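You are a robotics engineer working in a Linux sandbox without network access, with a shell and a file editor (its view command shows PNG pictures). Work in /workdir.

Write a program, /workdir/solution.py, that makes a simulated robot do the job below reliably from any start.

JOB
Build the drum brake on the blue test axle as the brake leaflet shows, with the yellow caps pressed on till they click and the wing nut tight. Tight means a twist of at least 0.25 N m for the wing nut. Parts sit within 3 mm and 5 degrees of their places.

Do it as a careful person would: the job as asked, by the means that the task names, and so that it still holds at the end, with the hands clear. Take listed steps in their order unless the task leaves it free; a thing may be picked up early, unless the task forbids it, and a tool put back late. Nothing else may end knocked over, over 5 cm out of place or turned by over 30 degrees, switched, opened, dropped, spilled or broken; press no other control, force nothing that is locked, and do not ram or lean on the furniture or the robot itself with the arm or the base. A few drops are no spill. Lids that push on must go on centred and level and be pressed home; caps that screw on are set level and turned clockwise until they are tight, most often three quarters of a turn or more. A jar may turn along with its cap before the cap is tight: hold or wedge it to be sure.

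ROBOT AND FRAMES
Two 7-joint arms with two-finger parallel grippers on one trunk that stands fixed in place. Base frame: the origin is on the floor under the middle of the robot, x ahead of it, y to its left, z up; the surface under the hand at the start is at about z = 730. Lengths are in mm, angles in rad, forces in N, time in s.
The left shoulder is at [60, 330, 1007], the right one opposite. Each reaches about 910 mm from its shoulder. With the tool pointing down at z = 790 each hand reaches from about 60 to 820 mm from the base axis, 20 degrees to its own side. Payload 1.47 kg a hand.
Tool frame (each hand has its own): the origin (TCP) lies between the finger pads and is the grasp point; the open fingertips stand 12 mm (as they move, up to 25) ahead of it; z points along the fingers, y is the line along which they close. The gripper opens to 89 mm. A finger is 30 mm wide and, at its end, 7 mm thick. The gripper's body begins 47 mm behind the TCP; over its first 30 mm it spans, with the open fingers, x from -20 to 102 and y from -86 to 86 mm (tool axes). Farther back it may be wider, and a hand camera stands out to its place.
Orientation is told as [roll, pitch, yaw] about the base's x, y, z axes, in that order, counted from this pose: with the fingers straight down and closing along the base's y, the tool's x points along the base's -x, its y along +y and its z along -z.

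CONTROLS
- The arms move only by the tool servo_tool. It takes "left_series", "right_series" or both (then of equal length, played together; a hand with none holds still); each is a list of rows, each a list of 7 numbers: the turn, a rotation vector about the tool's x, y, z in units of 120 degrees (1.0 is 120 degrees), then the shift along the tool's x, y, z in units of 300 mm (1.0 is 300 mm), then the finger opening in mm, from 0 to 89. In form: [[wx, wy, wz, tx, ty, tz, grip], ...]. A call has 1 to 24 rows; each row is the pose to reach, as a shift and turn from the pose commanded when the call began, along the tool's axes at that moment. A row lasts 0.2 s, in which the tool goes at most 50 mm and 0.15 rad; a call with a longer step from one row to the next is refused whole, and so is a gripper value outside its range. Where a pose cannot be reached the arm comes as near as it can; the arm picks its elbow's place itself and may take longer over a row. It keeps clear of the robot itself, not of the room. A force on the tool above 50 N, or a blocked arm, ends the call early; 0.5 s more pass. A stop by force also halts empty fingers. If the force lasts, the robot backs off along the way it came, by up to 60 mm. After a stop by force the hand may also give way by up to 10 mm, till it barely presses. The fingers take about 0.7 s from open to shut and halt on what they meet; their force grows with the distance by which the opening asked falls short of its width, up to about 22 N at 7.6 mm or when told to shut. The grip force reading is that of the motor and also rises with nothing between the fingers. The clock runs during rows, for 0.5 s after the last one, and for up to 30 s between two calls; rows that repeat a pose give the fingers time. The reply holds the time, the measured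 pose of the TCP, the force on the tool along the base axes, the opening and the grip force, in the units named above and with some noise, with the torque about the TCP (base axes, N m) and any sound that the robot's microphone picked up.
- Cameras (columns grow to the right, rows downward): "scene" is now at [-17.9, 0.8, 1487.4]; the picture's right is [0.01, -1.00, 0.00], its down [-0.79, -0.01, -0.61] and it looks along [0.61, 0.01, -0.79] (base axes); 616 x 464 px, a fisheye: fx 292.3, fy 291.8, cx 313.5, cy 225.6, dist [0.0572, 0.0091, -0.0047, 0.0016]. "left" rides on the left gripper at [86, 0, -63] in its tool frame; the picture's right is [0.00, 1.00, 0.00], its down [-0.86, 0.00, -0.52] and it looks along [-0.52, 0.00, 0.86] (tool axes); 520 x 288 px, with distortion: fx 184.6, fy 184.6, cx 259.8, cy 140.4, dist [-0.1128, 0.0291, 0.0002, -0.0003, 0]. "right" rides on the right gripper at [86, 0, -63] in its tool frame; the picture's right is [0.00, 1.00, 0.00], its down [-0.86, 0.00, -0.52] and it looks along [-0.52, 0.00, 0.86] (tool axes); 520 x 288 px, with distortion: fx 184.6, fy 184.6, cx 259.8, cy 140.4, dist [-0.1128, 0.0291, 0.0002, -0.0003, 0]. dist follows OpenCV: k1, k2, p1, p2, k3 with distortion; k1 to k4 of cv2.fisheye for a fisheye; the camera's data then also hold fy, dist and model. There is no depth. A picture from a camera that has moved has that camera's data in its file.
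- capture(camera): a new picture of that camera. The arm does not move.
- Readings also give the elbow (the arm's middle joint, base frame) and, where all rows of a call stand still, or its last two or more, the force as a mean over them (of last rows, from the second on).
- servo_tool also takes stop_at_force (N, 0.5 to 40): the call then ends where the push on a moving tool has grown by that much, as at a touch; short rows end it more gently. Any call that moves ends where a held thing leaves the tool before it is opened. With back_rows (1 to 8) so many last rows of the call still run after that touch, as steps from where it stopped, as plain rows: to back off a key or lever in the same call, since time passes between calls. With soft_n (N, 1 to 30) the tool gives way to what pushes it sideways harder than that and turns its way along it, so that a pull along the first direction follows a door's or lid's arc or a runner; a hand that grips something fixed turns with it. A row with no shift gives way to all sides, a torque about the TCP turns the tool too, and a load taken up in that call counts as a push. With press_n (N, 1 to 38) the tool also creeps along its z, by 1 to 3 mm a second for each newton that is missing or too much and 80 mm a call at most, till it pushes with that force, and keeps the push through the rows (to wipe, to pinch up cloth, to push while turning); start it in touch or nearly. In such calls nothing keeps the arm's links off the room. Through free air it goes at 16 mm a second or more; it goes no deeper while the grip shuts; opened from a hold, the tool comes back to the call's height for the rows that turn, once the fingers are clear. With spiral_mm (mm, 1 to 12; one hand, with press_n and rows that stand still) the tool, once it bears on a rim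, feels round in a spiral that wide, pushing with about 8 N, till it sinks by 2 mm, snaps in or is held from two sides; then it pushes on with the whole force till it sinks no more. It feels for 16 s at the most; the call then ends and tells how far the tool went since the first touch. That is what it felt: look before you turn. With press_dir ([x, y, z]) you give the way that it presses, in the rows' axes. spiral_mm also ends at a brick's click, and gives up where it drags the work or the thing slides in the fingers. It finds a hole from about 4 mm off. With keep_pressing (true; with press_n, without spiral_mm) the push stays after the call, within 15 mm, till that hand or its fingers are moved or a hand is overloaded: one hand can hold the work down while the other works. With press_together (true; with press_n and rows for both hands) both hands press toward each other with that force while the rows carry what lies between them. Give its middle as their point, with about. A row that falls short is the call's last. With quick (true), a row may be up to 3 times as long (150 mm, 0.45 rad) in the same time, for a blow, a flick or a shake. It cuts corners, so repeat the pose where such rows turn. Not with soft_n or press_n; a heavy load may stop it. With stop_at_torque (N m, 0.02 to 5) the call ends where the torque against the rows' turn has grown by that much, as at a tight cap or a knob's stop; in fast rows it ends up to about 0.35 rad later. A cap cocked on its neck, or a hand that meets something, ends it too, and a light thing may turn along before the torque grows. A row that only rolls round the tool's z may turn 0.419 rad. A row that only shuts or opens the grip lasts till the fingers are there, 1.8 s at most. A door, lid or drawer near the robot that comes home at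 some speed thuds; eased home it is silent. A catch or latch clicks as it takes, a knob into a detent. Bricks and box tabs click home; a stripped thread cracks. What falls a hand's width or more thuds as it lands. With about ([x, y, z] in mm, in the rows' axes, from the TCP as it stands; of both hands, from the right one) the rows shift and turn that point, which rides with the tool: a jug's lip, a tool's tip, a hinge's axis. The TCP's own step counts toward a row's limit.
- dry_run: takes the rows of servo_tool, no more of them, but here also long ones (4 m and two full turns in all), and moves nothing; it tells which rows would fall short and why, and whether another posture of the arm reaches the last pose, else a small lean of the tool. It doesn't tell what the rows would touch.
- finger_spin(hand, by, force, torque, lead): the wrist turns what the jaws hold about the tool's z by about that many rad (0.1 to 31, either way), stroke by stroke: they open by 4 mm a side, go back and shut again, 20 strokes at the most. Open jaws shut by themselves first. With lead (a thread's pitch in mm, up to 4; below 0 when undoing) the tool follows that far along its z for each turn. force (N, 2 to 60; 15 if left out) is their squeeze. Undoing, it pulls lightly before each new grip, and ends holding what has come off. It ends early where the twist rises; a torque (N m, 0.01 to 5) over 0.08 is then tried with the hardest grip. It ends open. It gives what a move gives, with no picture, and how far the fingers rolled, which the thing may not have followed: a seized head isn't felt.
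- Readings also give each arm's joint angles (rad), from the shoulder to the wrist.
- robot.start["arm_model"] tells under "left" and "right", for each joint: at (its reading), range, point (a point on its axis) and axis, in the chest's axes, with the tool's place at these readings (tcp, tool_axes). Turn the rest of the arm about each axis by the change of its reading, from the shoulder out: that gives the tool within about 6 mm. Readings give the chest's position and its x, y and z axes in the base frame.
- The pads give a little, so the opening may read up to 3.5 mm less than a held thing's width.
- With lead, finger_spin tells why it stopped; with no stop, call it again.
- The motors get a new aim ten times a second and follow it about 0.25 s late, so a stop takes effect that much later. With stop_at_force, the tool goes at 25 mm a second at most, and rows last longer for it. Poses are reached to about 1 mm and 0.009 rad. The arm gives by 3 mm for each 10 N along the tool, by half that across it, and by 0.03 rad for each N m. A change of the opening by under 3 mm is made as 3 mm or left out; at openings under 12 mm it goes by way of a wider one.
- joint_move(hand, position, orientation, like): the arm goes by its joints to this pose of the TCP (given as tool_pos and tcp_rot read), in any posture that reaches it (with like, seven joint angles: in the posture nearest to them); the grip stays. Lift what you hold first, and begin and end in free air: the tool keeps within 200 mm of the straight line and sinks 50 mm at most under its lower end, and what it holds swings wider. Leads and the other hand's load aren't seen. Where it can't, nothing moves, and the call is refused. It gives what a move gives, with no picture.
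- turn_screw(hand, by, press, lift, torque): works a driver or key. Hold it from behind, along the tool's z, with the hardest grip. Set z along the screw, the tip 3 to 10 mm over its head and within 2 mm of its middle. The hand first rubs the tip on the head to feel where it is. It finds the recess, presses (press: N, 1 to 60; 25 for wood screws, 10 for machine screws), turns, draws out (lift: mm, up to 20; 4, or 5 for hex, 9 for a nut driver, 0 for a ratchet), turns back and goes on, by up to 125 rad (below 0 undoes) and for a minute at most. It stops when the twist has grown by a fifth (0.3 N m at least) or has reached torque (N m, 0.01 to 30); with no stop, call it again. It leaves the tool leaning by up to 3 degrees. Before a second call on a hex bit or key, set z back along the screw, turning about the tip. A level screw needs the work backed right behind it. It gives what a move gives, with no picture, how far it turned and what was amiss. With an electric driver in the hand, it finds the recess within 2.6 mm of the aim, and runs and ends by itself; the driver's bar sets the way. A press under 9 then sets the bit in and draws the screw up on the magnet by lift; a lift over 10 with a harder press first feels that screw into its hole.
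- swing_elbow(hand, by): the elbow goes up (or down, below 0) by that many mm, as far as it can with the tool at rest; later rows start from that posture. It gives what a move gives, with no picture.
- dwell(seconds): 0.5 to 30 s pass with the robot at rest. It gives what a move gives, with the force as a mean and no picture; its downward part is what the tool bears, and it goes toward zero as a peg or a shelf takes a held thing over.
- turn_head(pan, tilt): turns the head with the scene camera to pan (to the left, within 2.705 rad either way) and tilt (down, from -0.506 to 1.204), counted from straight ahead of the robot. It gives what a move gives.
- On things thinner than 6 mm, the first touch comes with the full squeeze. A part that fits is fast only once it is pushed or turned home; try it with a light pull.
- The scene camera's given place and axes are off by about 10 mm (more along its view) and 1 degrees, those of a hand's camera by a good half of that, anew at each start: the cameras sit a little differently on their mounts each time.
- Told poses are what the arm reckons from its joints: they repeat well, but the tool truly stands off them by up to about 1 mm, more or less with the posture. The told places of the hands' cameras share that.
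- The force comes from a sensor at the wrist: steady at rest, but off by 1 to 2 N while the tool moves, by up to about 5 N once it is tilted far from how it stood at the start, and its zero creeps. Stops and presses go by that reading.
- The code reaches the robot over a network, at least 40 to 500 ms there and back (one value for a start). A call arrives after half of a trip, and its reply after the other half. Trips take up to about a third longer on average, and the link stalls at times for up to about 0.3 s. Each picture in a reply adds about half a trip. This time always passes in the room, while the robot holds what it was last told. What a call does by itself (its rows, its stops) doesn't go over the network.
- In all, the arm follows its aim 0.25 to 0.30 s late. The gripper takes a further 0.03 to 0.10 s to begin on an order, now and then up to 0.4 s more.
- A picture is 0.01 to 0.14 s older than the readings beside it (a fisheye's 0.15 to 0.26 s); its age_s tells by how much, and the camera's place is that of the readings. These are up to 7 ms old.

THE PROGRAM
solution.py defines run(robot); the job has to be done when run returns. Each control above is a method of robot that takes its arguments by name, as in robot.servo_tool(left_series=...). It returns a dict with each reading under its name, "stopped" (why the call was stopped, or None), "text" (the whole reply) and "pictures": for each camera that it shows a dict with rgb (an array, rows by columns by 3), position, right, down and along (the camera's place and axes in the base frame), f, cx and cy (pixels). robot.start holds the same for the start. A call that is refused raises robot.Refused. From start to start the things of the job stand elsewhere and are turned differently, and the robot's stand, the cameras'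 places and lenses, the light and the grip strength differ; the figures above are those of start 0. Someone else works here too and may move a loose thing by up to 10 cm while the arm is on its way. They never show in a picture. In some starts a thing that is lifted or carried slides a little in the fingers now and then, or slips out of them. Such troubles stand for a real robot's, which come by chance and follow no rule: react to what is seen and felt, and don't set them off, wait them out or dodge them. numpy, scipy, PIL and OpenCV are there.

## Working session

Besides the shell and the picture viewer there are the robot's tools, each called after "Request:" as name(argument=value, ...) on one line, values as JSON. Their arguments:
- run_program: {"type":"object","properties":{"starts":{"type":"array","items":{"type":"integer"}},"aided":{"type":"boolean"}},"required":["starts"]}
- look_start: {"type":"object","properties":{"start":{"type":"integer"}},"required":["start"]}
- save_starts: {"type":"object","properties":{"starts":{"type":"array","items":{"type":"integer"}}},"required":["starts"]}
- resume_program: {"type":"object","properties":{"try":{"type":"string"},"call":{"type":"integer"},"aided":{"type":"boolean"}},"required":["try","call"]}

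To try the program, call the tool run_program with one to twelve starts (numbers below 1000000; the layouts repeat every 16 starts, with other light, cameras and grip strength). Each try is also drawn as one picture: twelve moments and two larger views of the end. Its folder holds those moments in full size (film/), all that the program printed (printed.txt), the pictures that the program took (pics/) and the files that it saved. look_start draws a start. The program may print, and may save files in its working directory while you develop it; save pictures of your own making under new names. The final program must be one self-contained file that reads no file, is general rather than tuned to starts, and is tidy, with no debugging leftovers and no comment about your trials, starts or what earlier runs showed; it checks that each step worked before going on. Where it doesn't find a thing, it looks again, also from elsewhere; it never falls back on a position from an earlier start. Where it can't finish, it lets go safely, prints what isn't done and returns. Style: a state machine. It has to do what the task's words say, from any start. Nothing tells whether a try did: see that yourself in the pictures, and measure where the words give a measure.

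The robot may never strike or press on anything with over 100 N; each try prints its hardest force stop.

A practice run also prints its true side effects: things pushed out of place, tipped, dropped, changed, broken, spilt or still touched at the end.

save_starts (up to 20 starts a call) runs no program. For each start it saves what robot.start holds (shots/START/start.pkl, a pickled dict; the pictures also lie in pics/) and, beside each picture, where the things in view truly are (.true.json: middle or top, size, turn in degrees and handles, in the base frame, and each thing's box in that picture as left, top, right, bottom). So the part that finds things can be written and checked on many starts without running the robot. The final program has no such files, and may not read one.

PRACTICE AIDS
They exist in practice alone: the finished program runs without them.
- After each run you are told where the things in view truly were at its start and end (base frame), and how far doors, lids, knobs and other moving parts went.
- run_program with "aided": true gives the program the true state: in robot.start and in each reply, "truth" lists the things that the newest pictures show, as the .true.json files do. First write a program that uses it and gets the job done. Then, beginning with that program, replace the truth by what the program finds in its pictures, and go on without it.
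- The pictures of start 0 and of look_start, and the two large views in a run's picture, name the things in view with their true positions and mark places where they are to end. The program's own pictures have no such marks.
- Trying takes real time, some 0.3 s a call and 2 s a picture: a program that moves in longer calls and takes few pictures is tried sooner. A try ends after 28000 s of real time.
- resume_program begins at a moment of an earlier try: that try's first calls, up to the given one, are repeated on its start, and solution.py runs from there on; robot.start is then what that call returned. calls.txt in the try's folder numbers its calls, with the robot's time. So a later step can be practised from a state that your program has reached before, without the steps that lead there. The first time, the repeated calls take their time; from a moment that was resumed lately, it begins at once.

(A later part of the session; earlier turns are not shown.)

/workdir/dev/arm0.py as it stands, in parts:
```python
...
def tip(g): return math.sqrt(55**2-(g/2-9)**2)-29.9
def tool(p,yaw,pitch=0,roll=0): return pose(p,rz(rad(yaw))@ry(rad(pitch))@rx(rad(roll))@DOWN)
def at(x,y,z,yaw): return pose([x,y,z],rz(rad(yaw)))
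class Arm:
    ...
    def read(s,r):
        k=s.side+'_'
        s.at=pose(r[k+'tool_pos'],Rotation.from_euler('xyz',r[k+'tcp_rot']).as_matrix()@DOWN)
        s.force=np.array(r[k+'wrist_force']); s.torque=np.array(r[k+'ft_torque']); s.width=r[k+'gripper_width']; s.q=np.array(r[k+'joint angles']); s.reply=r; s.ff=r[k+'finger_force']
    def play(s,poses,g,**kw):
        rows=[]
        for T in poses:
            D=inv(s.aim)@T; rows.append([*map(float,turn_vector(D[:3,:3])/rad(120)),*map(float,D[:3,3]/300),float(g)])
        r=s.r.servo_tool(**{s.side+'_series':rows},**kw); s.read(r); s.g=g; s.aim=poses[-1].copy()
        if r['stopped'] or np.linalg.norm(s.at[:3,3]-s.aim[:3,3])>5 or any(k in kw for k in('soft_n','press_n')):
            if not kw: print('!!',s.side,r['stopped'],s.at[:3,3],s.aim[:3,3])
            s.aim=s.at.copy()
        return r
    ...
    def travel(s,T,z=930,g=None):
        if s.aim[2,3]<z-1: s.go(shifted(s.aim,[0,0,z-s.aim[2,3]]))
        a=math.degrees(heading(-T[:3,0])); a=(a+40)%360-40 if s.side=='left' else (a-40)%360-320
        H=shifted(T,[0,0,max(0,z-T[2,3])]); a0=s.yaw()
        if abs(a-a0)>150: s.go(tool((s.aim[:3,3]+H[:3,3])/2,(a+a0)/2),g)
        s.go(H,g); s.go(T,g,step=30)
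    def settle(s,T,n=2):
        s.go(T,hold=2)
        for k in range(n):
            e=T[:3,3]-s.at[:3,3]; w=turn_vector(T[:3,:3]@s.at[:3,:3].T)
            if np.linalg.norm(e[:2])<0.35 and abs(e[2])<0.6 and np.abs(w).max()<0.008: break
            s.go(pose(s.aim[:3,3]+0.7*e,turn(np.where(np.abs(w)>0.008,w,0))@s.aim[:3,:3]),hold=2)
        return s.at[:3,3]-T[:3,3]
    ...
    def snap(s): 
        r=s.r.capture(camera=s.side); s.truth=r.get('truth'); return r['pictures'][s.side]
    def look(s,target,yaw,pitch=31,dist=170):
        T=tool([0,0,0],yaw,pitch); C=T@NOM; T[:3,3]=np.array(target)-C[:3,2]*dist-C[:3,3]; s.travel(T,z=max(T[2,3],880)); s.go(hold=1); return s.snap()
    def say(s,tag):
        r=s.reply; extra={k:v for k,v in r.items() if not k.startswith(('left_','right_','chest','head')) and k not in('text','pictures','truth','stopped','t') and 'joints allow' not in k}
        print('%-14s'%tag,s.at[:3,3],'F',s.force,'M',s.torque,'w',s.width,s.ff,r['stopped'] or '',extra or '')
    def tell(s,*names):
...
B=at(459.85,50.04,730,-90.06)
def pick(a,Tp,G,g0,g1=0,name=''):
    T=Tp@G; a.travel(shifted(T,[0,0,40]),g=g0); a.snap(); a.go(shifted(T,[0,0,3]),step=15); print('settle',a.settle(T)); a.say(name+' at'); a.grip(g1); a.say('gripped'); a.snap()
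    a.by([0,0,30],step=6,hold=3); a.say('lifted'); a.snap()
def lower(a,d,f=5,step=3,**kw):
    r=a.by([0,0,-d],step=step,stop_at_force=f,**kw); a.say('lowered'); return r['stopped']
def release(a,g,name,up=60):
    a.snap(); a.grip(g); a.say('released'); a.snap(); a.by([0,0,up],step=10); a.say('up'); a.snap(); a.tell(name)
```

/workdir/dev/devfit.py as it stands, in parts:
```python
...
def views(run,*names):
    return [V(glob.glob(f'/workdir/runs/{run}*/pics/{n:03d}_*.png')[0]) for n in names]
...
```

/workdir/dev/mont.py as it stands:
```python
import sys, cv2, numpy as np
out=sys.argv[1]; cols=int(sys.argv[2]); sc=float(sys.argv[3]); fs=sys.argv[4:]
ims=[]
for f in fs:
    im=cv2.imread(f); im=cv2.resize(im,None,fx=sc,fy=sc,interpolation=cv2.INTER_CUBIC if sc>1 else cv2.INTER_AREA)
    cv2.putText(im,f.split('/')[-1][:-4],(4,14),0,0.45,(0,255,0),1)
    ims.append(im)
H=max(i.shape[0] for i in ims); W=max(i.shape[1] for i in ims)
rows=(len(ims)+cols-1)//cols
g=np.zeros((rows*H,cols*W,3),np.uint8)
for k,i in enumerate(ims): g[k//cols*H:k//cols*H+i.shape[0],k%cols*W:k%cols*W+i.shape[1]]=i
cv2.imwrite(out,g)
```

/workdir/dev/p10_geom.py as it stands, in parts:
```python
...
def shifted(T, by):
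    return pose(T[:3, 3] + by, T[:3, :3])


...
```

Request:
run_program(starts=[0,16,32,48,64,80,96,112], aided=true)

```text
start 0: the program ran to its end; ended at 45 s after 27 calls; force stops 0; side effects: none; picture: runs/012_start0/film.png
truly, at the start (base frame, mm): backing plate middle [354.0, 282.0, 749.0], turned 97.0 degrees; brake cam middle [375.0, 116.0, 752.0], turned 75.0 degrees; leading shoe middle [314.0, -53.0, 741.0], turned -180.0 degrees; trailing shoe middle [334.0, -175.0, 741.0], turned -5.0 degrees; return spring middle [528.0, 171.0, 735.0], turned 45.0 degrees; return spring middle [452.0, -276.0, 745.0], turned -153.0 degrees; link plate middle [523.0, -154.0, 749.0], turned -91.0 degrees; axle sleeve middle [590.0, 21.0, 744.0], turned 95.0 degrees; brake drum middle [564.0, 301.0, 756.0], turned -96.0 degrees; axle washer middle [524.0, -91.0, 749.0], turned -91.0 degrees; pin cap middle [674.0, -294.0, 736.0], turned -129.0 degrees; pin cap middle [376.0, -319.0, 736.0], turned 67.0 degrees; wing nut middle [596.0, -311.0, 744.0], turned 92.0 degrees; brake parts board middle [523.0, -179.0, 747.0], turned -91.0 degrees
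truly, at the end (base frame, mm): backing plate middle [356.0, 277.0, 749.0], turned 93.0 degrees; brake cam middle [375.0, 116.0, 752.0], turned 75.0 degrees; leading shoe middle [314.0, -53.0, 741.0], turned -180.0 degrees; trailing shoe middle [334.0, -175.0, 741.0], turned -5.0 degrees; return spring middle [528.0, 171.0, 735.0], turned 45.0 degrees; return spring middle [452.0, -276.0, 745.0], turned -153.0 degrees; link plate middle [523.0, -154.0, 749.0], turned -91.0 degrees; axle sleeve middle [590.0, 21.0, 744.0], turned 95.0 degrees; brake drum middle [564.0, 301.0, 756.0], turned -96.0 degrees; axle washer middle [524.0, -91.0, 749.0], turned -91.0 degrees; pin cap middle [674.0, -294.0, 736.0], turned -129.0 degrees; pin cap middle [376.0, -319.0, 736.0], turned 67.0 degrees; wing nut middle [596.0, -311.0, 744.0], turned 92.0 degrees; red tape gun middle [443.0, 492.0, 759.0], turned 5.0 degrees; brake parts board middle [523.0, -179.0, 747.0], turned -91.0 degrees; brown carton right bottom flap middle [335.0, 685.0, 734.0], turned to -0.0 degrees (shut 90.0, open 0.0)
truly, parts that move: brown carton right bottom flap turns from 90 (shut) to 0 (open) degrees: -0 at the start, -0 to -0 on the way, -0 at the end
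gripped        [355.4 271.1 764.3] F [ 0.1 -0.7 -0.5] M [-0.11  0.02  0.01] w 27.9 21.6  
0 16.6 None 27.9 [  0.87 -10.64  15.3 ] 0 270
1 19.7 None 27.9 [ -0.15 -10.9   14.8 ] 0 270
2 22.9 None 27.9 [  0.23 -10.92  15.53] 0 270
3 26.0 None 27.9 [  0.5  -10.38  15.03] 0 270
4 29.1 None 27.9 [  0.51 -10.81  14.8 ] 0 270
5 32.2 None 27.9 [ -0.06 -10.66  15.31] 0 270
6 35.4 None 27.9 [  0.37 -10.66  15.38] 0 270
7 38.5 None 27.9 [  0.9  -10.9   14.46] 1 270
8 41.8 None 27.9 [  0.06 -10.85  15.12] 0 270
!! left stopped in row 11 (left hand): the held thing left the tool; the commanded pose is now the measured one [354.8 271.  897.4] [355.34 271.08 897.39]
9 44.9 stopped in row 11 (left hand): the held thing left the tool; the commanded pose is now the measured one 0.0 [  1.47  -6.41 148.38] 0 266

start 16: the program ran to its end; ended at 29 s after 15 calls; force stops 0; side effects: none; picture: runs/012_start16/film.png
truly, at the start (base frame, mm): backing plate middle [354.0, 282.0, 749.0], turned 97.0 degrees; brake cam middle [375.0, 116.0, 752.0], turned 75.0 degrees; leading shoe middle [314.0, -53.0, 741.0], turned -180.0 degrees; trailing shoe middle [334.0, -175.0, 741.0], turned -5.0 degrees; return spring middle [528.0, 171.0, 735.0], turned 45.0 degrees; return spring middle [452.0, -276.0, 745.0], turned -153.0 degrees; link plate middle [523.0, -154.0, 749.0], turned -91.0 degrees; axle sleeve middle [590.0, 21.0, 744.0], turned 95.0 degrees; brake drum middle [564.0, 301.0, 756.0], turned -96.0 degrees; axle washer middle [524.0, -91.0, 749.0], turned -91.0 degrees; pin cap middle [674.0, -294.0, 736.0], turned -129.0 degrees; pin cap middle [376.0, -319.0, 736.0], turned 67.0 degrees; wing nut middle [596.0, -311.0, 744.0], turned 92.0 degrees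; brake parts board middle [523.0, -179.0, 747.0], turned -91.0 degrees
truly, at the end (base frame, mm): backing plate middle [380.0, 229.0, 749.0], turned 52.0 degrees; brake cam middle [375.0, 116.0, 752.0], turned 75.0 degrees; leading shoe middle [314.0, -53.0, 741.0], turned -180.0 degrees; trailing shoe middle [334.0, -175.0, 741.0], turned -5.0 degrees; return spring middle [528.0, 171.0, 735.0], turned 45.0 degrees; return spring middle [452.0, -276.0, 745.0], turned -153.0 degrees; link plate middle [523.0, -154.0, 749.0], turned -91.0 degrees; axle sleeve middle [590.0, 21.0, 744.0], turned 95.0 degrees; brake drum middle [564.0, 301.0, 756.0], turned -96.0 degrees; axle washer middle [524.0, -91.0, 749.0], turned -91.0 degrees; pin cap middle [674.0, -294.0, 736.0], turned -129.0 degrees; pin cap middle [376.0, -319.0, 736.0], turned 67.0 degrees; wing nut middle [596.0, -311.0, 744.0], turned 92.0 degrees; red tape gun middle [443.0, 492.0, 759.0], turned 5.0 degrees; brake parts board middle [523.0, -179.0, 747.0], turned -91.0 degrees
truly, parts that move: brown carton right bottom flap turns from 90 (shut) to 0 (open) degrees: -0 at the start, -0 to -0 on the way, -0 at the end
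gripped        [355.4 270.7 764.6] F [-0.1  0.1  0.4] M [-0.06 -0.1   0.01] w 28.1 27.3  
0 18.5 None 28.1 [ -0.97 -11.73  15.58] 0 269
1 22.1 None 28.1 [  0.09 -10.29  15.78] 0 269
2 25.6 None 28.1 [ -0.39 -11.14  15.55] 0 270
!! left stopped in row 8 (left hand): the held thing left the tool; the commanded pose is now the measured one [371.7 236.5 897.5] [355.34 271.08 897.39]
3 28.4 stopped in row 8 (left hand): the held thing left the tool; the commanded pose is now the measured one 0.0 [ 10.68   3.73 148.49] 0 252

start 32: the program ran to its end; ended at 45 s after 27 calls; force stops 0; side effects: brake plate is still touched; picture: runs/012_start32/film.png
truly, at the start (base frame, mm): backing plate middle [354.0, 282.0, 749.0], turned 97.0 degrees; brake cam middle [375.0, 116.0, 752.0], turned 75.0 degrees; leading shoe middle [314.0, -53.0, 741.0], turned -180.0 degrees; trailing shoe middle [334.0, -175.0, 741.0], turned -5.0 degrees; return spring middle [528.0, 171.0, 735.0], turned 45.0 degrees; return spring middle [452.0, -276.0, 745.0], turned -153.0 degrees; link plate middle [523.0, -154.0, 749.0], turned -91.0 degrees; axle sleeve middle [590.0, 21.0, 744.0], turned 95.0 degrees; brake drum middle [564.0, 301.0, 756.0], turned -96.0 degrees; axle washer middle [524.0, -91.0, 749.0], turned -91.0 degrees; pin cap middle [674.0, -294.0, 736.0], turned -129.0 degrees; pin cap middle [376.0, -319.0, 736.0], turned 67.0 degrees; wing nut middle [596.0, -311.0, 744.0], turned 92.0 degrees; brake parts board middle [523.0, -179.0, 747.0], turned -91.0 degrees; brake leaflet middle [769.0, -9.0, 863.0], turned -86.0 degrees
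truly, at the end (base frame, mm): backing plate middle [354.0, 282.0, 882.0], turned 97.0 degrees; brake cam middle [375.0, 116.0, 752.0], turned 75.0 degrees; leading shoe middle [314.0, -53.0, 741.0], turned -180.0 degrees; trailing shoe middle [334.0, -175.0, 741.0], turned -5.0 degrees; return spring middle [528.0, 171.0, 735.0], turned 45.0 degrees; return spring middle [452.0, -276.0, 745.0], turned -153.0 degrees; link plate middle [523.0, -154.0, 749.0], turned -91.0 degrees; axle sleeve middle [590.0, 21.0, 744.0], turned 95.0 degrees; brake drum middle [564.0, 301.0, 756.0], turned -96.0 degrees; axle washer middle [524.0, -91.0, 749.0], turned -91.0 degrees; pin cap middle [674.0, -294.0, 736.0], turned -129.0 degrees; pin cap middle [376.0, -319.0, 736.0], turned 67.0 degrees; wing nut middle [596.0, -311.0, 744.0], turned 92.0 degrees; red tape gun middle [443.0, 492.0, 759.0], turned 5.0 degrees; brake parts board middle [523.0, -179.0, 747.0], turned -91.0 degrees; brown carton right bottom flap middle [335.0, 685.0, 734.0], turned to -0.0 degrees (shut 90.0, open 0.0)
truly, parts that move: brown carton right bottom flap turns from 90 (shut) to 0 (open) degrees: -0 at the start, -0 to -0 on the way, -0 at the end; brown carton right wall turns from 90 (shut) to 0 (open) degrees: 2 at the start, 2 to 2 on the way, 2 at the end
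gripped        [355.1 271.1 764.7] F [-0.2  0.1  0.1] M [ 0.12 -0.03  0.03] w 28.1 19.5  
0 16.3 None 28.1 [  0.08 -10.47  15.5 ] 0 270
1 19.3 None 28.1 [  0.01 -11.24  15.32] 0 269
2 22.4 None 28.1 [  0.98 -10.61  15.6 ] 0 270
3 25.7 None 28.1 [  0.44 -10.65  15.78] 0 270
4 28.8 None 28.1 [ -0.2  -10.78  15.38] 0 270
5 32.0 None 28.1 [  0.39 -10.87  16.04] 0 270
6 35.1 None 28.1 [ -0.5  -10.29  15.3 ] 0 270
7 38.2 None 28.1 [ -0.01 -10.28  15.  ] 0 270
8 41.2 None 28.1 [ -0.41 -10.25  15.22] 0 270
9 44.3 None 28.1 [  0.49 -10.85  15.35] 0 270

start 48: the program ran to its end; ended at 46 s after 27 calls; force stops 0; side effects: brake plate is still touched; picture: runs/012_start48/film.png
truly, at the start (base frame, mm): backing plate middle [354.0, 282.0, 749.0], turned 97.0 degrees; brake cam middle [375.0, 116.0, 752.0], turned 75.0 degrees; leading shoe middle [314.0, -53.0, 741.0], turned -180.0 degrees; trailing shoe middle [334.0, -175.0, 741.0], turned -5.0 degrees; return spring middle [528.0, 171.0, 735.0], turned 45.0 degrees; return spring middle [452.0, -276.0, 745.0], turned -153.0 degrees; link plate middle [523.0, -154.0, 749.0], turned -91.0 degrees; axle sleeve middle [590.0, 21.0, 744.0], turned 95.0 degrees; brake drum middle [564.0, 301.0, 756.0], turned -96.0 degrees; axle washer middle [524.0, -91.0, 749.0], turned -91.0 degrees; pin cap middle [674.0, -294.0, 736.0], turned -129.0 degrees; pin cap middle [376.0, -319.0, 736.0], turned 67.0 degrees; wing nut middle [596.0, -311.0, 744.0], turned 92.0 degrees; brake parts board middle [523.0, -179.0, 747.0], turned -91.0 degrees
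truly, at the end (base frame, mm): backing plate middle [354.0, 281.0, 882.0], turned 97.0 degrees; brake cam middle [375.0, 116.0, 752.0], turned 75.0 degrees; leading shoe middle [314.0, -53.0, 741.0], turned -180.0 degrees; trailing shoe middle [334.0, -175.0, 741.0], turned -5.0 degrees; return spring middle [528.0, 171.0, 735.0], turned 45.0 degrees; return spring middle [452.0, -276.0, 745.0], turned -153.0 degrees; link plate middle [523.0, -154.0, 749.0], turned -91.0 degrees; axle sleeve middle [590.0, 21.0, 744.0], turned 95.0 degrees; brake drum middle [564.0, 301.0, 756.0], turned -96.0 degrees; axle washer middle [524.0, -91.0, 749.0], turned -91.0 degrees; pin cap middle [674.0, -294.0, 736.0], turned -129.0 degrees; pin cap middle [376.0, -319.0, 736.0], turned 67.0 degrees; wing nut middle [596.0, -311.0, 744.0], turned 92.0 degrees; red tape gun middle [443.0, 492.0, 759.0], turned 5.0 degrees; brake parts board middle [523.0, -179.0, 747.0], turned -91.0 degrees; brown carton right bottom flap middle [335.0, 685.0, 734.0], turned to -0.0 degrees (shut 90.0, open 0.0)
truly, parts that move: brown carton right bottom flap turns from 90 (shut) to 0 (open) degrees: -0 at the start, -0 to -0 on the way, -0 at the end
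gripped        [355.  270.7 764.6] F [-0.5  0.9  1.8] M [0.07 0.03 0.06] w 27.9 27.2  
0 17.4 None 27.9 [  0.69 -11.12  15.68] 0 270
1 20.7 None 27.9 [  0.46 -10.95  15.35] 1 270
2 23.8 None 27.9 [  0.58 -10.39  15.1 ] 0 270
3 27.0 None 27.9 [  0.13 -10.73  16.02] 0 270
4 30.1 None 27.9 [  0.17 -10.47  15.3 ] 0 270
5 33.3 None 27.9 [ 0.24 -9.95 15.1 ] 0 270
6 36.5 None 27.9 [  0.05 -10.96  15.16] 0 270
7 39.6 None 27.9 [  0.19 -10.05  15.7 ] 0 270
8 42.8 None 27.9 [ -0.16 -11.27  14.98] 0 270
9 45.9 None 27.9 [  0.72 -10.28  14.8 ] 0 270

start 64: the program ran to its end; ended at 47 s after 27 calls; force stops 0; side effects: brake plate is still touched; picture: runs/012_start64/film.png
truly, at the start (base frame, mm): backing plate middle [354.0, 282.0, 749.0], turned 97.0 degrees; brake cam middle [375.0, 116.0, 752.0], turned 75.0 degrees; leading shoe middle [314.0, -53.0, 741.0], turned -180.0 degrees; trailing shoe middle [334.0, -175.0, 741.0], turned -5.0 degrees; return spring middle [528.0, 171.0, 735.0], turned 45.0 degrees; return spring middle [452.0, -276.0, 745.0], turned -153.0 degrees; link plate middle [523.0, -154.0, 749.0], turned -91.0 degrees; axle sleeve middle [590.0, 21.0, 744.0], turned 95.0 degrees; brake drum middle [564.0, 301.0, 756.0], turned -96.0 degrees; axle washer middle [524.0, -91.0, 749.0], turned -91.0 degrees; pin cap middle [674.0, -294.0, 736.0], turned -129.0 degrees; pin cap middle [376.0, -319.0, 736.0], turned 67.0 degrees; wing nut middle [596.0, -311.0, 744.0], turned 92.0 degrees; brake parts board middle [523.0, -179.0, 747.0], turned -91.0 degrees; brake leaflet middle [769.0, -9.0, 863.0], turned -86.0 degrees
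truly, at the end (base frame, mm): backing plate middle [354.0, 282.0, 882.0], turned 96.0 degrees; brake cam middle [375.0, 116.0, 752.0], turned 75.0 degrees; leading shoe middle [314.0, -53.0, 741.0], turned -180.0 degrees; trailing shoe middle [334.0, -175.0, 741.0], turned -5.0 degrees; return spring middle [528.0, 171.0, 735.0], turned 45.0 degrees; return spring middle [452.0, -276.0, 745.0], turned -153.0 degrees; link plate middle [523.0, -154.0, 749.0], turned -91.0 degrees; axle sleeve middle [590.0, 21.0, 744.0], turned 95.0 degrees; brake drum middle [564.0, 301.0, 756.0], turned -96.0 degrees; axle washer middle [524.0, -91.0, 749.0], turned -91.0 degrees; pin cap middle [674.0, -294.0, 736.0], turned -129.0 degrees; pin cap middle [376.0, -319.0, 736.0], turned 67.0 degrees; wing nut middle [596.0, -311.0, 744.0], turned 92.0 degrees; red tape gun middle [443.0, 492.0, 759.0], turned 5.0 degrees; brake parts board middle [523.0, -179.0, 747.0], turned -91.0 degrees; brown carton right bottom flap middle [335.0, 685.0, 734.0], turned to -0.0 degrees (shut 90.0, open 0.0)
truly, parts that move: brown carton right wall turns from 90 (shut) to 0 (open) degrees: 2 at the start, 2 to 2 on the way, 2 at the end; brown carton right bottom flap turns from 90 (shut) to 0 (open) degrees: -0 at the start, -0 to -0 on the way, -0 at the end
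gripped        [355.  270.7 764.5] F [-1.8  0.2  4.5] M [0.11 0.03 0.  ] w 28.1 28.0  
0 17.1 None 28.1 [ -0.48 -11.54  14.98] 0 270
1 20.3 None 28.1 [  0.1  -11.4   15.16] 0 269
2 23.7 None 28.1 [ -1.2  -11.17  14.68] 0 270
3 26.9 None 28.1 [  0.02 -10.85  15.32] 0 269
4 30.1 None 28.1 [ -0.58 -10.61  15.4 ] 0 270
5 33.2 None 28.1 [  0.14 -11.03  14.92] 0 270
6 36.4 None 28.1 [ -0.89 -10.67  14.8 ] 0 270
7 39.6 None 28.1 [  0.25 -10.57  15.18] 0 269
8 42.8 None 28.1 [ -0.11 -10.55  15.69] 0 270
9 46.0 None 28.1 [  0.41 -10.66  15.58] 0 269

start 80: the program ran to its end; ended at 26 s after 17 calls; force stops 0; side effects: none; picture: runs/012_start80/film.png
truly, at the start (base frame, mm): backing plate middle [354.0, 282.0, 749.0], turned 97.0 degrees; brake cam middle [375.0, 116.0, 752.0], turned 75.0 degrees; leading shoe middle [314.0, -53.0, 741.0], turned -180.0 degrees; trailing shoe middle [334.0, -175.0, 741.0], turned -5.0 degrees; return spring middle [528.0, 171.0, 735.0], turned 45.0 degrees; return spring middle [452.0, -276.0, 745.0], turned -153.0 degrees; link plate middle [523.0, -154.0, 749.0], turned -91.0 degrees; axle sleeve middle [590.0, 21.0, 744.0], turned 95.0 degrees; brake drum middle [564.0, 301.0, 756.0], turned -96.0 degrees; axle washer middle [524.0, -91.0, 749.0], turned -91.0 degrees; pin cap middle [674.0, -294.0, 736.0], turned -129.0 degrees; pin cap middle [376.0, -319.0, 736.0], turned 67.0 degrees; wing nut middle [596.0, -311.0, 744.0], turned 92.0 degrees; brake parts board middle [523.0, -179.0, 747.0], turned -91.0 degrees; brake leaflet middle [769.0, -9.0, 863.0], turned -86.0 degrees
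truly, at the end (base frame, mm): backing plate middle [382.0, 235.0, 749.0], turned 62.0 degrees; brake cam middle [375.0, 116.0, 752.0], turned 75.0 degrees; leading shoe middle [314.0, -53.0, 741.0], turned -180.0 degrees; trailing shoe middle [334.0, -175.0, 741.0], turned -5.0 degrees; return spring middle [528.0, 171.0, 735.0], turned 45.0 degrees; return spring middle [452.0, -276.0, 745.0], turned -153.0 degrees; link plate middle [523.0, -154.0, 749.0], turned -91.0 degrees; axle sleeve middle [590.0, 21.0, 744.0], turned 95.0 degrees; brake drum middle [564.0, 301.0, 756.0], turned -96.0 degrees; axle washer middle [524.0, -91.0, 749.0], turned -91.0 degrees; pin cap middle [674.0, -294.0, 736.0], turned -129.0 degrees; pin cap middle [376.0, -319.0, 736.0], turned 67.0 degrees; wing nut middle [596.0, -311.0, 744.0], turned 92.0 degrees; red tape gun middle [443.0, 492.0, 759.0], turned 5.0 degrees; brake parts board middle [523.0, -179.0, 747.0], turned -91.0 degrees; brake leaflet middle [769.0, -9.0, 863.0], turned -86.0 degrees
truly, parts that move: brown carton right bottom flap turns from 90 (shut) to 0 (open) degrees: -0 at the start, -0 to -0 on the way, -0 at the end
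gripped        [355.2 271.3 764. ] F [-0.1 -0.2  0.1] M [0.12 0.03 0.04] w 28.1 27.6  
0 15.8 None 28.1 [  0.43 -10.44  14.48] 0 270
1 18.7 None 28.1 [  0.42 -10.59  15.16] 0 270
2 21.6 None 28.1 [ -0.28 -10.48  15.18] 0 270
3 24.4 None 28.1 [  0.33 -10.5   14.42] 0 269
!! left stopped in row 7 (left hand): the held thing left the tool; the commanded pose is now the measured one [384.4 210.3 896.8] [407.34 161.08 897.39]
4 26.4 stopped in row 7 (left hand): the held thing left the tool; the commanded pose is now the measured one 0.0 [-17.81 -17.28 147.8 ] 0 282

start 96: the program ran to its end; ended at 46 s after 27 calls; force stops 0; side effects: brake plate is still touched; picture: runs/012_start96/film.png
truly, at the start (base frame, mm): backing plate middle [354.0, 282.0, 749.0], turned 97.0 degrees; brake cam middle [375.0, 116.0, 752.0], turned 75.0 degrees; leading shoe middle [314.0, -53.0, 741.0], turned -180.0 degrees; trailing shoe middle [334.0, -175.0, 741.0], turned -5.0 degrees; return spring middle [528.0, 171.0, 735.0], turned 45.0 degrees; return spring middle [452.0, -276.0, 745.0], turned -153.0 degrees; link plate middle [523.0, -154.0, 749.0], turned -91.0 degrees; axle sleeve middle [590.0, 21.0, 744.0], turned 95.0 degrees; brake drum middle [564.0, 301.0, 756.0], turned -96.0 degrees; axle washer middle [524.0, -91.0, 749.0], turned -91.0 degrees; pin cap middle [674.0, -294.0, 736.0], turned -129.0 degrees; pin cap middle [376.0, -319.0, 736.0], turned 67.0 degrees; wing nut middle [596.0, -311.0, 744.0], turned 92.0 degrees; brake leaflet middle [769.0, -9.0, 863.0], turned -86.0 degrees; brake parts board middle [523.0, -179.0, 747.0], turned -91.0 degrees
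truly, at the end (base frame, mm): backing plate middle [353.0, 282.0, 882.0], turned 97.0 degrees; brake cam middle [375.0, 116.0, 752.0], turned 75.0 degrees; leading shoe middle [314.0, -53.0, 741.0], turned -180.0 degrees; trailing shoe middle [334.0, -175.0, 741.0], turned -5.0 degrees; return spring middle [528.0, 171.0, 735.0], turned 45.0 degrees; return spring middle [452.0, -276.0, 745.0], turned -153.0 degrees; link plate middle [523.0, -154.0, 749.0], turned -91.0 degrees; axle sleeve middle [590.0, 21.0, 744.0], turned 95.0 degrees; brake drum middle [564.0, 301.0, 756.0], turned -96.0 degrees; axle washer middle [524.0, -91.0, 749.0], turned -91.0 degrees; pin cap middle [674.0, -294.0, 736.0], turned -129.0 degrees; pin cap middle [376.0, -319.0, 736.0], turned 67.0 degrees; wing nut middle [596.0, -311.0, 744.0], turned 92.0 degrees; red tape gun middle [443.0, 492.0, 759.0], turned 5.0 degrees; brake parts board middle [523.0, -179.0, 747.0], turned -91.0 degrees; brown carton right bottom flap middle [335.0, 685.0, 734.0], turned to -0.0 degrees (shut 90.0, open 0.0)
truly, parts that move: brown carton right bottom flap turns from 90 (shut) to 0 (open) degrees: -0 at the start, -0 to -0 on the way, -0 at the end; brown carton right wall turns from 90 (shut) to 0 (open) degrees: 2 at the start, 2 to 2 on the way, 2 at the end
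gripped        [355.8 270.6 764.1] F [ 0.2 -0.3  0.2] M [ 0.01 -0.01  0.  ] w 28.1 27.4  
0 16.9 None 28.1 [ -0.91 -10.57  14.7 ] 0 270
1 20.1 None 28.1 [ -0.74 -11.7   15.58] 0 269
2 23.3 None 28.1 [ -0.98 -10.83  14.87] 0 270
3 26.4 None 28.1 [  0.34 -10.87  14.78] 0 270
4 29.6 None 28.1 [ -1.26 -10.52  14.42] 0 270
5 32.8 None 28.1 [ -0.72 -10.86  15.4 ] 0 270
6 36.0 None 28.1 [ -1.13 -10.98  15.36] 0 270
7 39.2 None 28.1 [ -0.1  -10.96  15.42] 0 270
8 42.5 None 28.1 [ -0.68 -10.84  14.2 ] 0 270
9 45.7 None 28.1 [ -0.81 -11.02  14.88] 0 270

start 112: the program ran to its end; ended at 52 s after 27 calls; force stops 0; side effects: brake plate is still touched; picture: runs/012_start112/film.png
truly, at the start (base frame, mm): backing plate middle [354.0, 282.0, 749.0], turned 97.0 degrees; brake cam middle [375.0, 116.0, 752.0], turned 75.0 degrees; leading shoe middle [314.0, -53.0, 741.0], turned -180.0 degrees; trailing shoe middle [334.0, -175.0, 741.0], turned -5.0 degrees; return spring middle [528.0, 171.0, 735.0], turned 45.0 degrees; return spring middle [452.0, -276.0, 745.0], turned -153.0 degrees; link plate middle [523.0, -154.0, 749.0], turned -91.0 degrees; axle sleeve middle [590.0, 21.0, 744.0], turned 95.0 degrees; brake drum middle [564.0, 301.0, 756.0], turned -96.0 degrees; axle washer middle [524.0, -91.0, 749.0], turned -91.0 degrees; pin cap middle [674.0, -294.0, 736.0], turned -129.0 degrees; pin cap middle [376.0, -319.0, 736.0], turned 67.0 degrees; wing nut middle [596.0, -311.0, 744.0], turned 92.0 degrees; brake parts board middle [523.0, -179.0, 747.0], turned -91.0 degrees; brake leaflet middle [769.0, -9.0, 863.0], turned -86.0 degrees
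truly, at the end (base frame, mm): backing plate middle [354.0, 282.0, 882.0], turned 97.0 degrees; brake cam middle [375.0, 116.0, 752.0], turned 75.0 degrees; leading shoe middle [314.0, -53.0, 741.0], turned -180.0 degrees; trailing shoe middle [334.0, -175.0, 741.0], turned -5.0 degrees; return spring middle [528.0, 171.0, 735.0], turned 45.0 degrees; return spring middle [452.0, -276.0, 745.0], turned -153.0 degrees; link plate middle [523.0, -154.0, 749.0], turned -91.0 degrees; axle sleeve middle [590.0, 21.0, 744.0], turned 95.0 degrees; brake drum middle [564.0, 301.0, 756.0], turned -96.0 degrees; axle washer middle [524.0, -91.0, 749.0], turned -91.0 degrees; pin cap middle [674.0, -294.0, 736.0], turned -129.0 degrees; pin cap middle [376.0, -319.0, 736.0], turned 67.0 degrees; wing nut middle [596.0, -311.0, 744.0], turned 92.0 degrees; red tape gun middle [443.0, 492.0, 759.0], turned 5.0 degrees; brake parts board middle [523.0, -179.0, 747.0], turned -91.0 degrees; brown carton right bottom flap middle [335.0, 685.0, 734.0], turned to -0.0 degrees (shut 90.0, open 0.0)
truly, parts that move: brown carton right bottom flap turns from 90 (shut) to 0 (open) degrees: -0 at the start, -0 to -0 on the way, -0 at the end
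gripped        [355.  271.2 764.6] F [-0.1 -0.5  0.8] M [-0.17 -0.05 -0.04] w 28.1 28.3  
0 18.4 None 28.1 [ -0.18 -10.97  15.08] 0 270
1 22.0 None 28.1 [  0.1  -10.97  15.1 ] 0 270
2 25.7 None 28.1 [  0.21 -10.69  14.74] 0 270
3 29.3 None 28.1 [  0.42 -11.06  14.98] 0 269
4 33.1 None 28.1 [  0.05 -10.21  14.98] 0 270
5 36.7 None 28.1 [  0.28 -10.85  15.1 ] 0 269
6 40.4 None 28.1 [  0.24 -10.87  15.  ] 0 270
7 44.0 None 28.1 [ -0.07 -10.91  15.39] 0 270
8 47.6 None 28.1 [ -0.31 -10.86  15.  ] 0 270
9 51.2 None 28.1 [  0.26 -10.39  14.88] 0 270
```

```bash
cd /workdir
sed -i "s/^def pick(a,Tp/def quiet():\n    import sys; print('\\\\n'*1+' '*2500+'end')\ndef pick(a,Tp/" dev/arm0.py
sed -i "s/r\['stopped'\] or '',extra or '')/(r['stopped'] or '')[:70],{k[:60]:str(v)[:150] for k,v in extra.items() if 'stopped in' not in k} or '')/" dev/arm0.py
echo "    quiet()" >> dev/ex7.py; cat dev/p10_geom.py dev/arm0.py dev/ex7.py > solution.py
```

```text
(no output)
```

Request:
run_program(starts=[32], aided=true)

```text
start 32: the program ran to its end; ended at 199 s after 158 calls; force stops 0; side effects: none; picture: runs/013_start32/film.png
truly, at the start (base frame, mm): backing plate middle [354.0, 282.0, 749.0], turned 97.0 degrees; brake cam middle [375.0, 116.0, 752.0], turned 75.0 degrees; leading shoe middle [314.0, -53.0, 741.0], turned -180.0 degrees; trailing shoe middle [334.0, -175.0, 741.0], turned -5.0 degrees; return spring middle [528.0, 171.0, 735.0], turned 45.0 degrees; return spring middle [452.0, -276.0, 745.0], turned -153.0 degrees; link plate middle [523.0, -154.0, 749.0], turned -91.0 degrees; axle sleeve middle [590.0, 21.0, 744.0], turned 95.0 degrees; brake drum middle [564.0, 301.0, 756.0], turned -96.0 degrees; axle washer middle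 [524.0, -91.0, 749.0], turned -91.0 degrees; pin cap middle [674.0, -294.0, 736.0], turned -129.0 degrees; pin cap middle [376.0, -319.0, 736.0], turned 67.0 degrees; wing nut middle [596.0, -311.0, 744.0], turned 92.0 degrees; brake parts board middle [523.0, -179.0, 747.0], turned -91.0 degrees; brake leaflet middle [769.0, -9.0, 863.0], turned -86.0 degrees
truly, at the end (base frame, mm): backing plate middle [383.0, 233.0, 749.0], turned 58.0 degrees; brake cam middle [416.0, 49.0, 760.0], turned 90.0 degrees; leading shoe middle [339.0, -58.0, 741.0], turned 179.0 degrees; trailing shoe middle [463.0, 84.0, 749.0], turned -98.0 degrees; return spring middle [528.0, 171.0, 735.0], turned 45.0 degrees; return spring middle [452.0, -276.0, 745.0], turned -153.0 degrees; link plate middle [523.0, -154.0, 749.0], turned -91.0 degrees; axle sleeve middle [590.0, 21.0, 744.0], turned 95.0 degrees; brake drum middle [564.0, 301.0, 756.0], turned -96.0 degrees; axle washer middle [524.0, -91.0, 749.0], turned -91.0 degrees; pin cap middle [674.0, -294.0, 736.0], turned -129.0 degrees; pin cap middle [376.0, -319.0, 736.0], turned 67.0 degrees; wing nut middle [596.0, -311.0, 744.0], turned 92.0 degrees; brake parts board middle [523.0, -179.0, 747.0], turned -91.0 degrees; red tape gun middle [443.0, 492.0, 759.0], turned 5.0 degrees; brake leaflet middle [769.0, -9.0, 863.0], turned -86.0 degrees
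truly, parts that move: brown carton right bottom flap turns from 90 (shut) to 0 (open) degrees: -0 at the start, -0 to -0 on the way, -0 at the end; brown carton back bottom flap turns from 90 (shut) to 0 (open) degrees: 0 at the start, 0 to 0 on the way, 0 at the end
                                                                                                                                                                                                                                                                                                                                                                                                                                                                                                                                                                                                                                                                                                                                                                                                                                                                                                                                                                                                                                                                                                                                                                                                                                                                                                                                                                                                                                                                                                                                                                                                                                                                                                                                                                                                                                                                                                                                                                                                                                                                                                                                                                                                                  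                                                                                                                                                                                                                                                                                                                                                                              end
```

```bash
cd /workdir; cat runs/013_start32/printed.txt | cut -c1-170
```

```text
settle [0.   0.   0.01]
plate at       [355.4 270.5 764.4] F [0.  0.  0.2] M [ 0.   -0.01  0.  ] w 45.2 0.1  
gripped        [355.4 270.7 764.3] F [0.  0.1 0. ] M [ 0.11  0.   -0.03] w 28.1 20.1  
lifted         [354.8 270.5 794.6] F [-0.2  0.  -2.6] M [ 0.   -0.04  0.  ] w 28.1 19.4  
!! left stopped in row 7 (left hand): the held thing left the tool; the commanded pose is now the measured one [384.1 210.  897. ] [407.52 160.09 897.39]
[-0.95 -0.14  0.11]
lowered        [459.4  49.7 863.4] F [-0.9  0.1  2. ] M [-0.02 -0.01  0.  ] w 0.0 16.6  
lowered        [459.4  50.  863.4] F [-0.2  0.7  1. ] M [-0.02  0.    0.01] w 0.0 16.8 stopped in row 2 (left hand): the force on the tool changed by as much 
lowered        [459.4  49.7 863.4] F [0.  0.1 0.2] M [-0.01  0.    0.  ] w 0.0 16.6 stopped in row 3 (left hand): the force on the tool changed by as much 
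lowered        [459.5  49.7 863.4] F [0. 0. 0.] M [ 0.   -0.01  0.  ] w 0.0 16.6 stopped in row 2 (left hand): the force on the tool changed by as much 
released       [459.5  49.6 863.4] F [0.1 0.2 0. ] M [-0.04  0.01  0.  ] w 40.0 0.1  
up             [459.   49.6 953.3] F [-0.1  0.1 -0.1] M [-0.01 -0.02  0.  ] w 40.0 0.0  
   truth backing plate [383.0, 233.0, 749.0] 58.0 0 [730.0, 768.0]
   truth link plate [523.0, -154.0, 749.0] -91.0 0 [748.0, 751.0]
settle [0.53 0.07 0.36]
cam at         [375.6 115.9 785.2] F [-0.2  0.   0.1] M [ 0.   -0.03  0.  ] w 29.6 0.1  
gripped        [375.6 115.8 785.2] F [-0.4 -0.1  0.2] M [-0.01 -0.06  0.01] w 8.1 19.7  
lifted         [375.5 115.9 814.4] F [ 0.  -0.2 -0.6] M [0.01 0.   0.  ] w 8.1 19.4  
[-0.15 -0.18 -0.24]
lowered        [417.3  50.5 814.9] F [-0.4  0.  -0.3] M [-0.01 -0.06  0.  ] w 8.1 19.5  
lowered        [417.4  49.6 794.4] F [-0.4  0.  -0.5] M [-0.01 -0.06  0.  ] w 8.1 19.5  
released       [417.5  49.7 794.7] F [-0.5  0.   0.1] M [-0.01 -0.06  0.  ] w 20.3 0.1  
up             [417.9  50.1 885.3] F [-0.4 -0.5 -0.1] M [ 0.06 -0.06  0.01] w 20.3 0.1  
   truth brake cam [416.0, 49.0, 760.0] 90.0 0 [738.0, 782.0]
settle [-0.1   0.05  0.33]
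leading at     [292.  -52.1 766.2] F [-0.1 -0.2  0.1] M [ 0.03 -0.01  0.  ] w 25.2 0.0  
gripped        [292.  -52.  766.3] F [-0.3 -0.1  0.5] M [ 0.02 -0.06  0.  ] w 9.9 19.3  
!! right stopped in row 7 (right hand): the held thing left the tool; the commanded pose is now the measured one [292.4 -52.7 795.9] [292.24 -52.25 796.41]
lifted         [292.4 -52.7 795.9] F [-0.4  0.1  0.3] M [-0.01 -0.05  0.  ] w 0.0 15.4 stopped in row 7 (right hand): the held thing left the tool; the comma 
[-0.26  0.3  -0.27]
lowered        [461.2  -2.1 826.6] F [-0.2  0.   0. ] M [-0.01 -0.03  0.01] w 0.0 15.1  
lowered        [461.4  -2.2 803.1] F [-1.8 -1.4  3. ] M [ 0.17 -0.09  0.07] w 0.0 14.6  
swung          [459.7  -1.1 803.4] F [-0.5 -0.4  0.6] M [ 0.02 -0.06  0.02] w 0.0 14.7  
released       [459.8  -1.3 804.1] F [ 0.  -1.3  1.9] M [ 0.13 -0.01  0.01] w 15.7 0.1  
up             [460.   -1.5 893.7] F [-0.2  0.2  0.3] M [-0.03 -0.02  0.  ] w 15.9 0.1  
   truth leading shoe [339.0, -58.0, 741.0] 179.0 0 [730.0, 752.0]
settle [-0.06  0.17  0.03]
trailing at    [ 311.3 -173.9  765.9] F [-0.4 -0.1  0. ] M [ 0.01 -0.05  0.01] w 24.9 0.1  
gripped        [ 311.3 -173.9  765.9] F [-0.1  0.   0.2] M [ 0.02 -0.04  0.01] w 9.9 20.4  
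lifted         [ 311.7 -173.8  795.6] F [-0.3  0.2 -0.4] M [-0.02 -0.03 -0.01] w 9.9 19.6  
[-0.27  0.62 -0.07]
lowered        [461.8 102.4 827.5] F [-0.2  0.  -0.4] M [ 0.02 -0.04  0.  ] w 9.9 19.6  
lowered        [461.6 103.4 803.4] F [0.3 1.1 0.3] M [-0.07  0.02  0.02] w 9.9 20.3 stopped in row 9 (right hand): the force on the tool changed by as muc 
swung          [459.8 101.3 804.2] F [-0.4  0.3 -0.4] M [-0.03 -0.06  0.  ] w 9.9 19.9  
released       [459.8 101.4 804.6] F [-0.1  0.5  0.2] M [-0.04 -0.02  0.  ] w 15.9 0.0  
up             [459.2 101.6 895.3] F [-0.5  0.2 -0.2] M [-0.04 -0.07  0.  ] w 16.5 0.1  
   truth trailing shoe [463.0, 84.0, 749.0] -98.0 0 [738.0, 760.0]

                                                                                                                                                                          
```

```bash
cd /workdir; sed -i "s/import sys; print('\\\\n'\*1+' '\*2500+'end')/print('end')/" dev/arm0.py; grep -n "def quiet" -A1 dev/arm0.py; ls runs/013_start32/pics/*right.png | xargs -n1 basename | tr '\n' ' '; python3 dev/mont.py pics/m.png 3 0.9 $(ls runs/013_start32/pics/*right.png | sed -n '4,6p;13,15p;23,25p')
```

```text
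62:def quiet():
63-    print('end')
000_right.png 044_right.png 050_right.png 055_right.png 062_right.png 065_right.png 073_right.png 077_right.png 079_right.png 081_right.png 086_right.png 092_right.png 097_right.png 103_right.png 105_right.png 113_right.png 118_right.png 120_right.png 123_right.png 127_right.png 133_right.png 139_right.png 143_right.png 149_right.png 151_right.png 159_right.png 165_right.png 167_right.png 169_right.png 175_right.png 181_right.png 186_right.png 
```

View /workdir/pics/m.png

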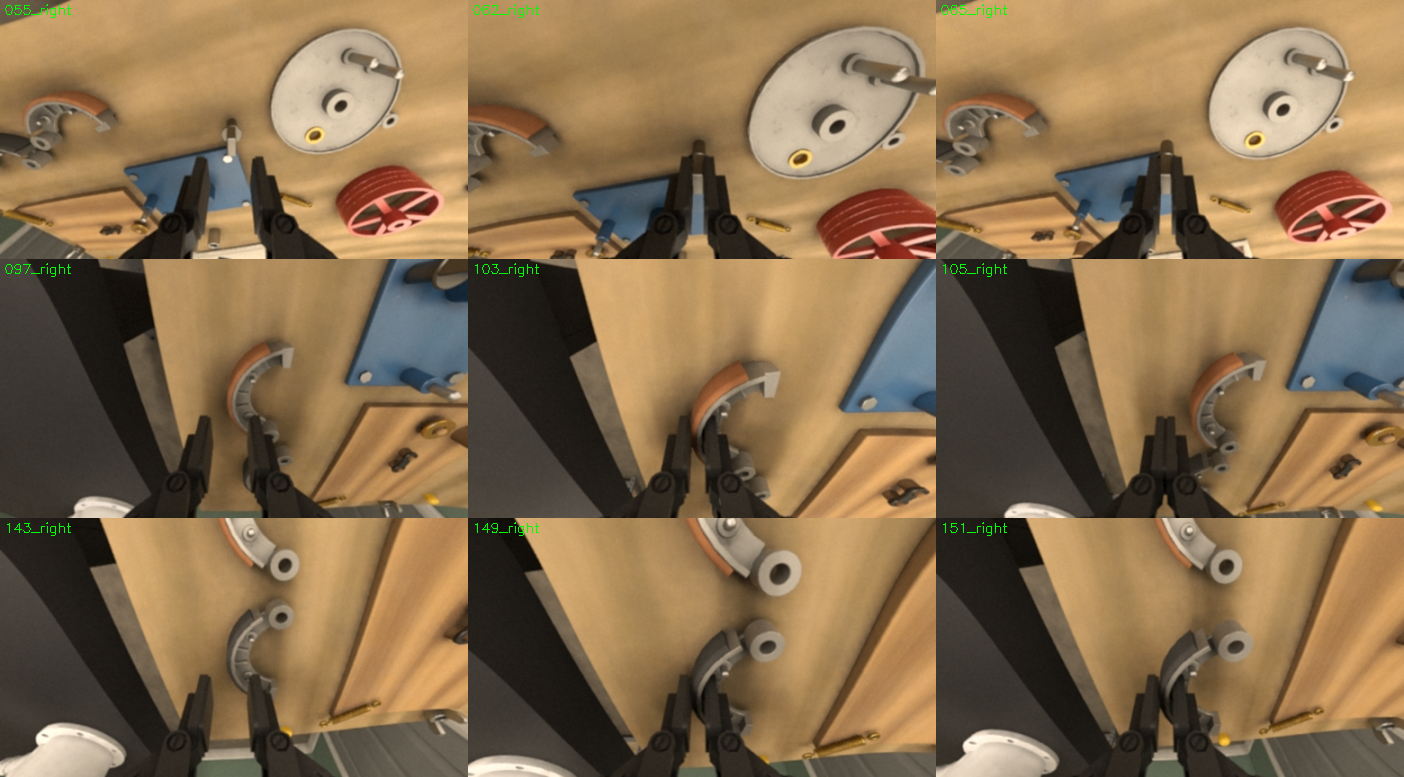

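```bash
cd /workdir; python3 - <<'EOF'
s=open('dev/ex7.py').read().replace("    quiet()\n","")
s+='''    def views():
        R.look(B[:3,3]+[0,0,55],0); R.look(B[:3,3]+[0,0,55],-90,0); R.look(B[:3,3]+[0,0,55],-20,-15)
    # spring 1: end to end
    G=tool([0,0,-3.5+tip(79)],90)
    pick(R,at(451.52,-276.37,744.9,-153.31+180),tool([0,0,-3.5+tip(79)],-90),89,name='spring')
    T=B@at(0,22,66.3,0)@G; R.travel(shifted(T,[0,0,6]),z=930); print(R.settle(shifted(T,[0,0,3]))); R.snap()
    lower(R,3); release(R,86,'spring',up=70); views()
    # spring 2: across, off centre
    G=tool([22.5,0,-3.5+tip(11)],0)
    pick(R,at(528,171,735,45+180),G,24,name='spring')
    T=B@at(0,-22,66.3,0)@G; R.travel(shifted(T,[0,0,6]),z=930); print(R.settle(shifted(T,[0,0,3]))); R.snap()
    lower(R,3); release(R,15,'spring',up=70); views()
    # link
    G=tool([0,0,-1+tip(17)],0)
    pick(R,at(523.04,-154.29,748,-90.69),G,30,name='link')
    T=B@at(0,42,72,0)@G; R.travel(T,z=930); print(R.settle(T)); R.snap()
    lower(R,8.5); release(R,24,'link',up=70); views()
    quiet()
'''
open('dev/ex7.py','w').write(s)
s=open('dev/arm0.py').read().replace("if not kw: print('!!',s.side,r['stopped'],s.at[:3,3],s.aim[:3,3])","if not kw: print('!!',s.side,r['stopped'],s.at[:3,3],s.aim[:3,3])\n            if 'left the tool' in str(r['stopped']): raise SystemExit")
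open('dev/arm0.py','w').write(s)
EOF
cat dev/p10_geom.py dev/arm0.py dev/ex7.py > solution.py
```

```text
(no output)
```

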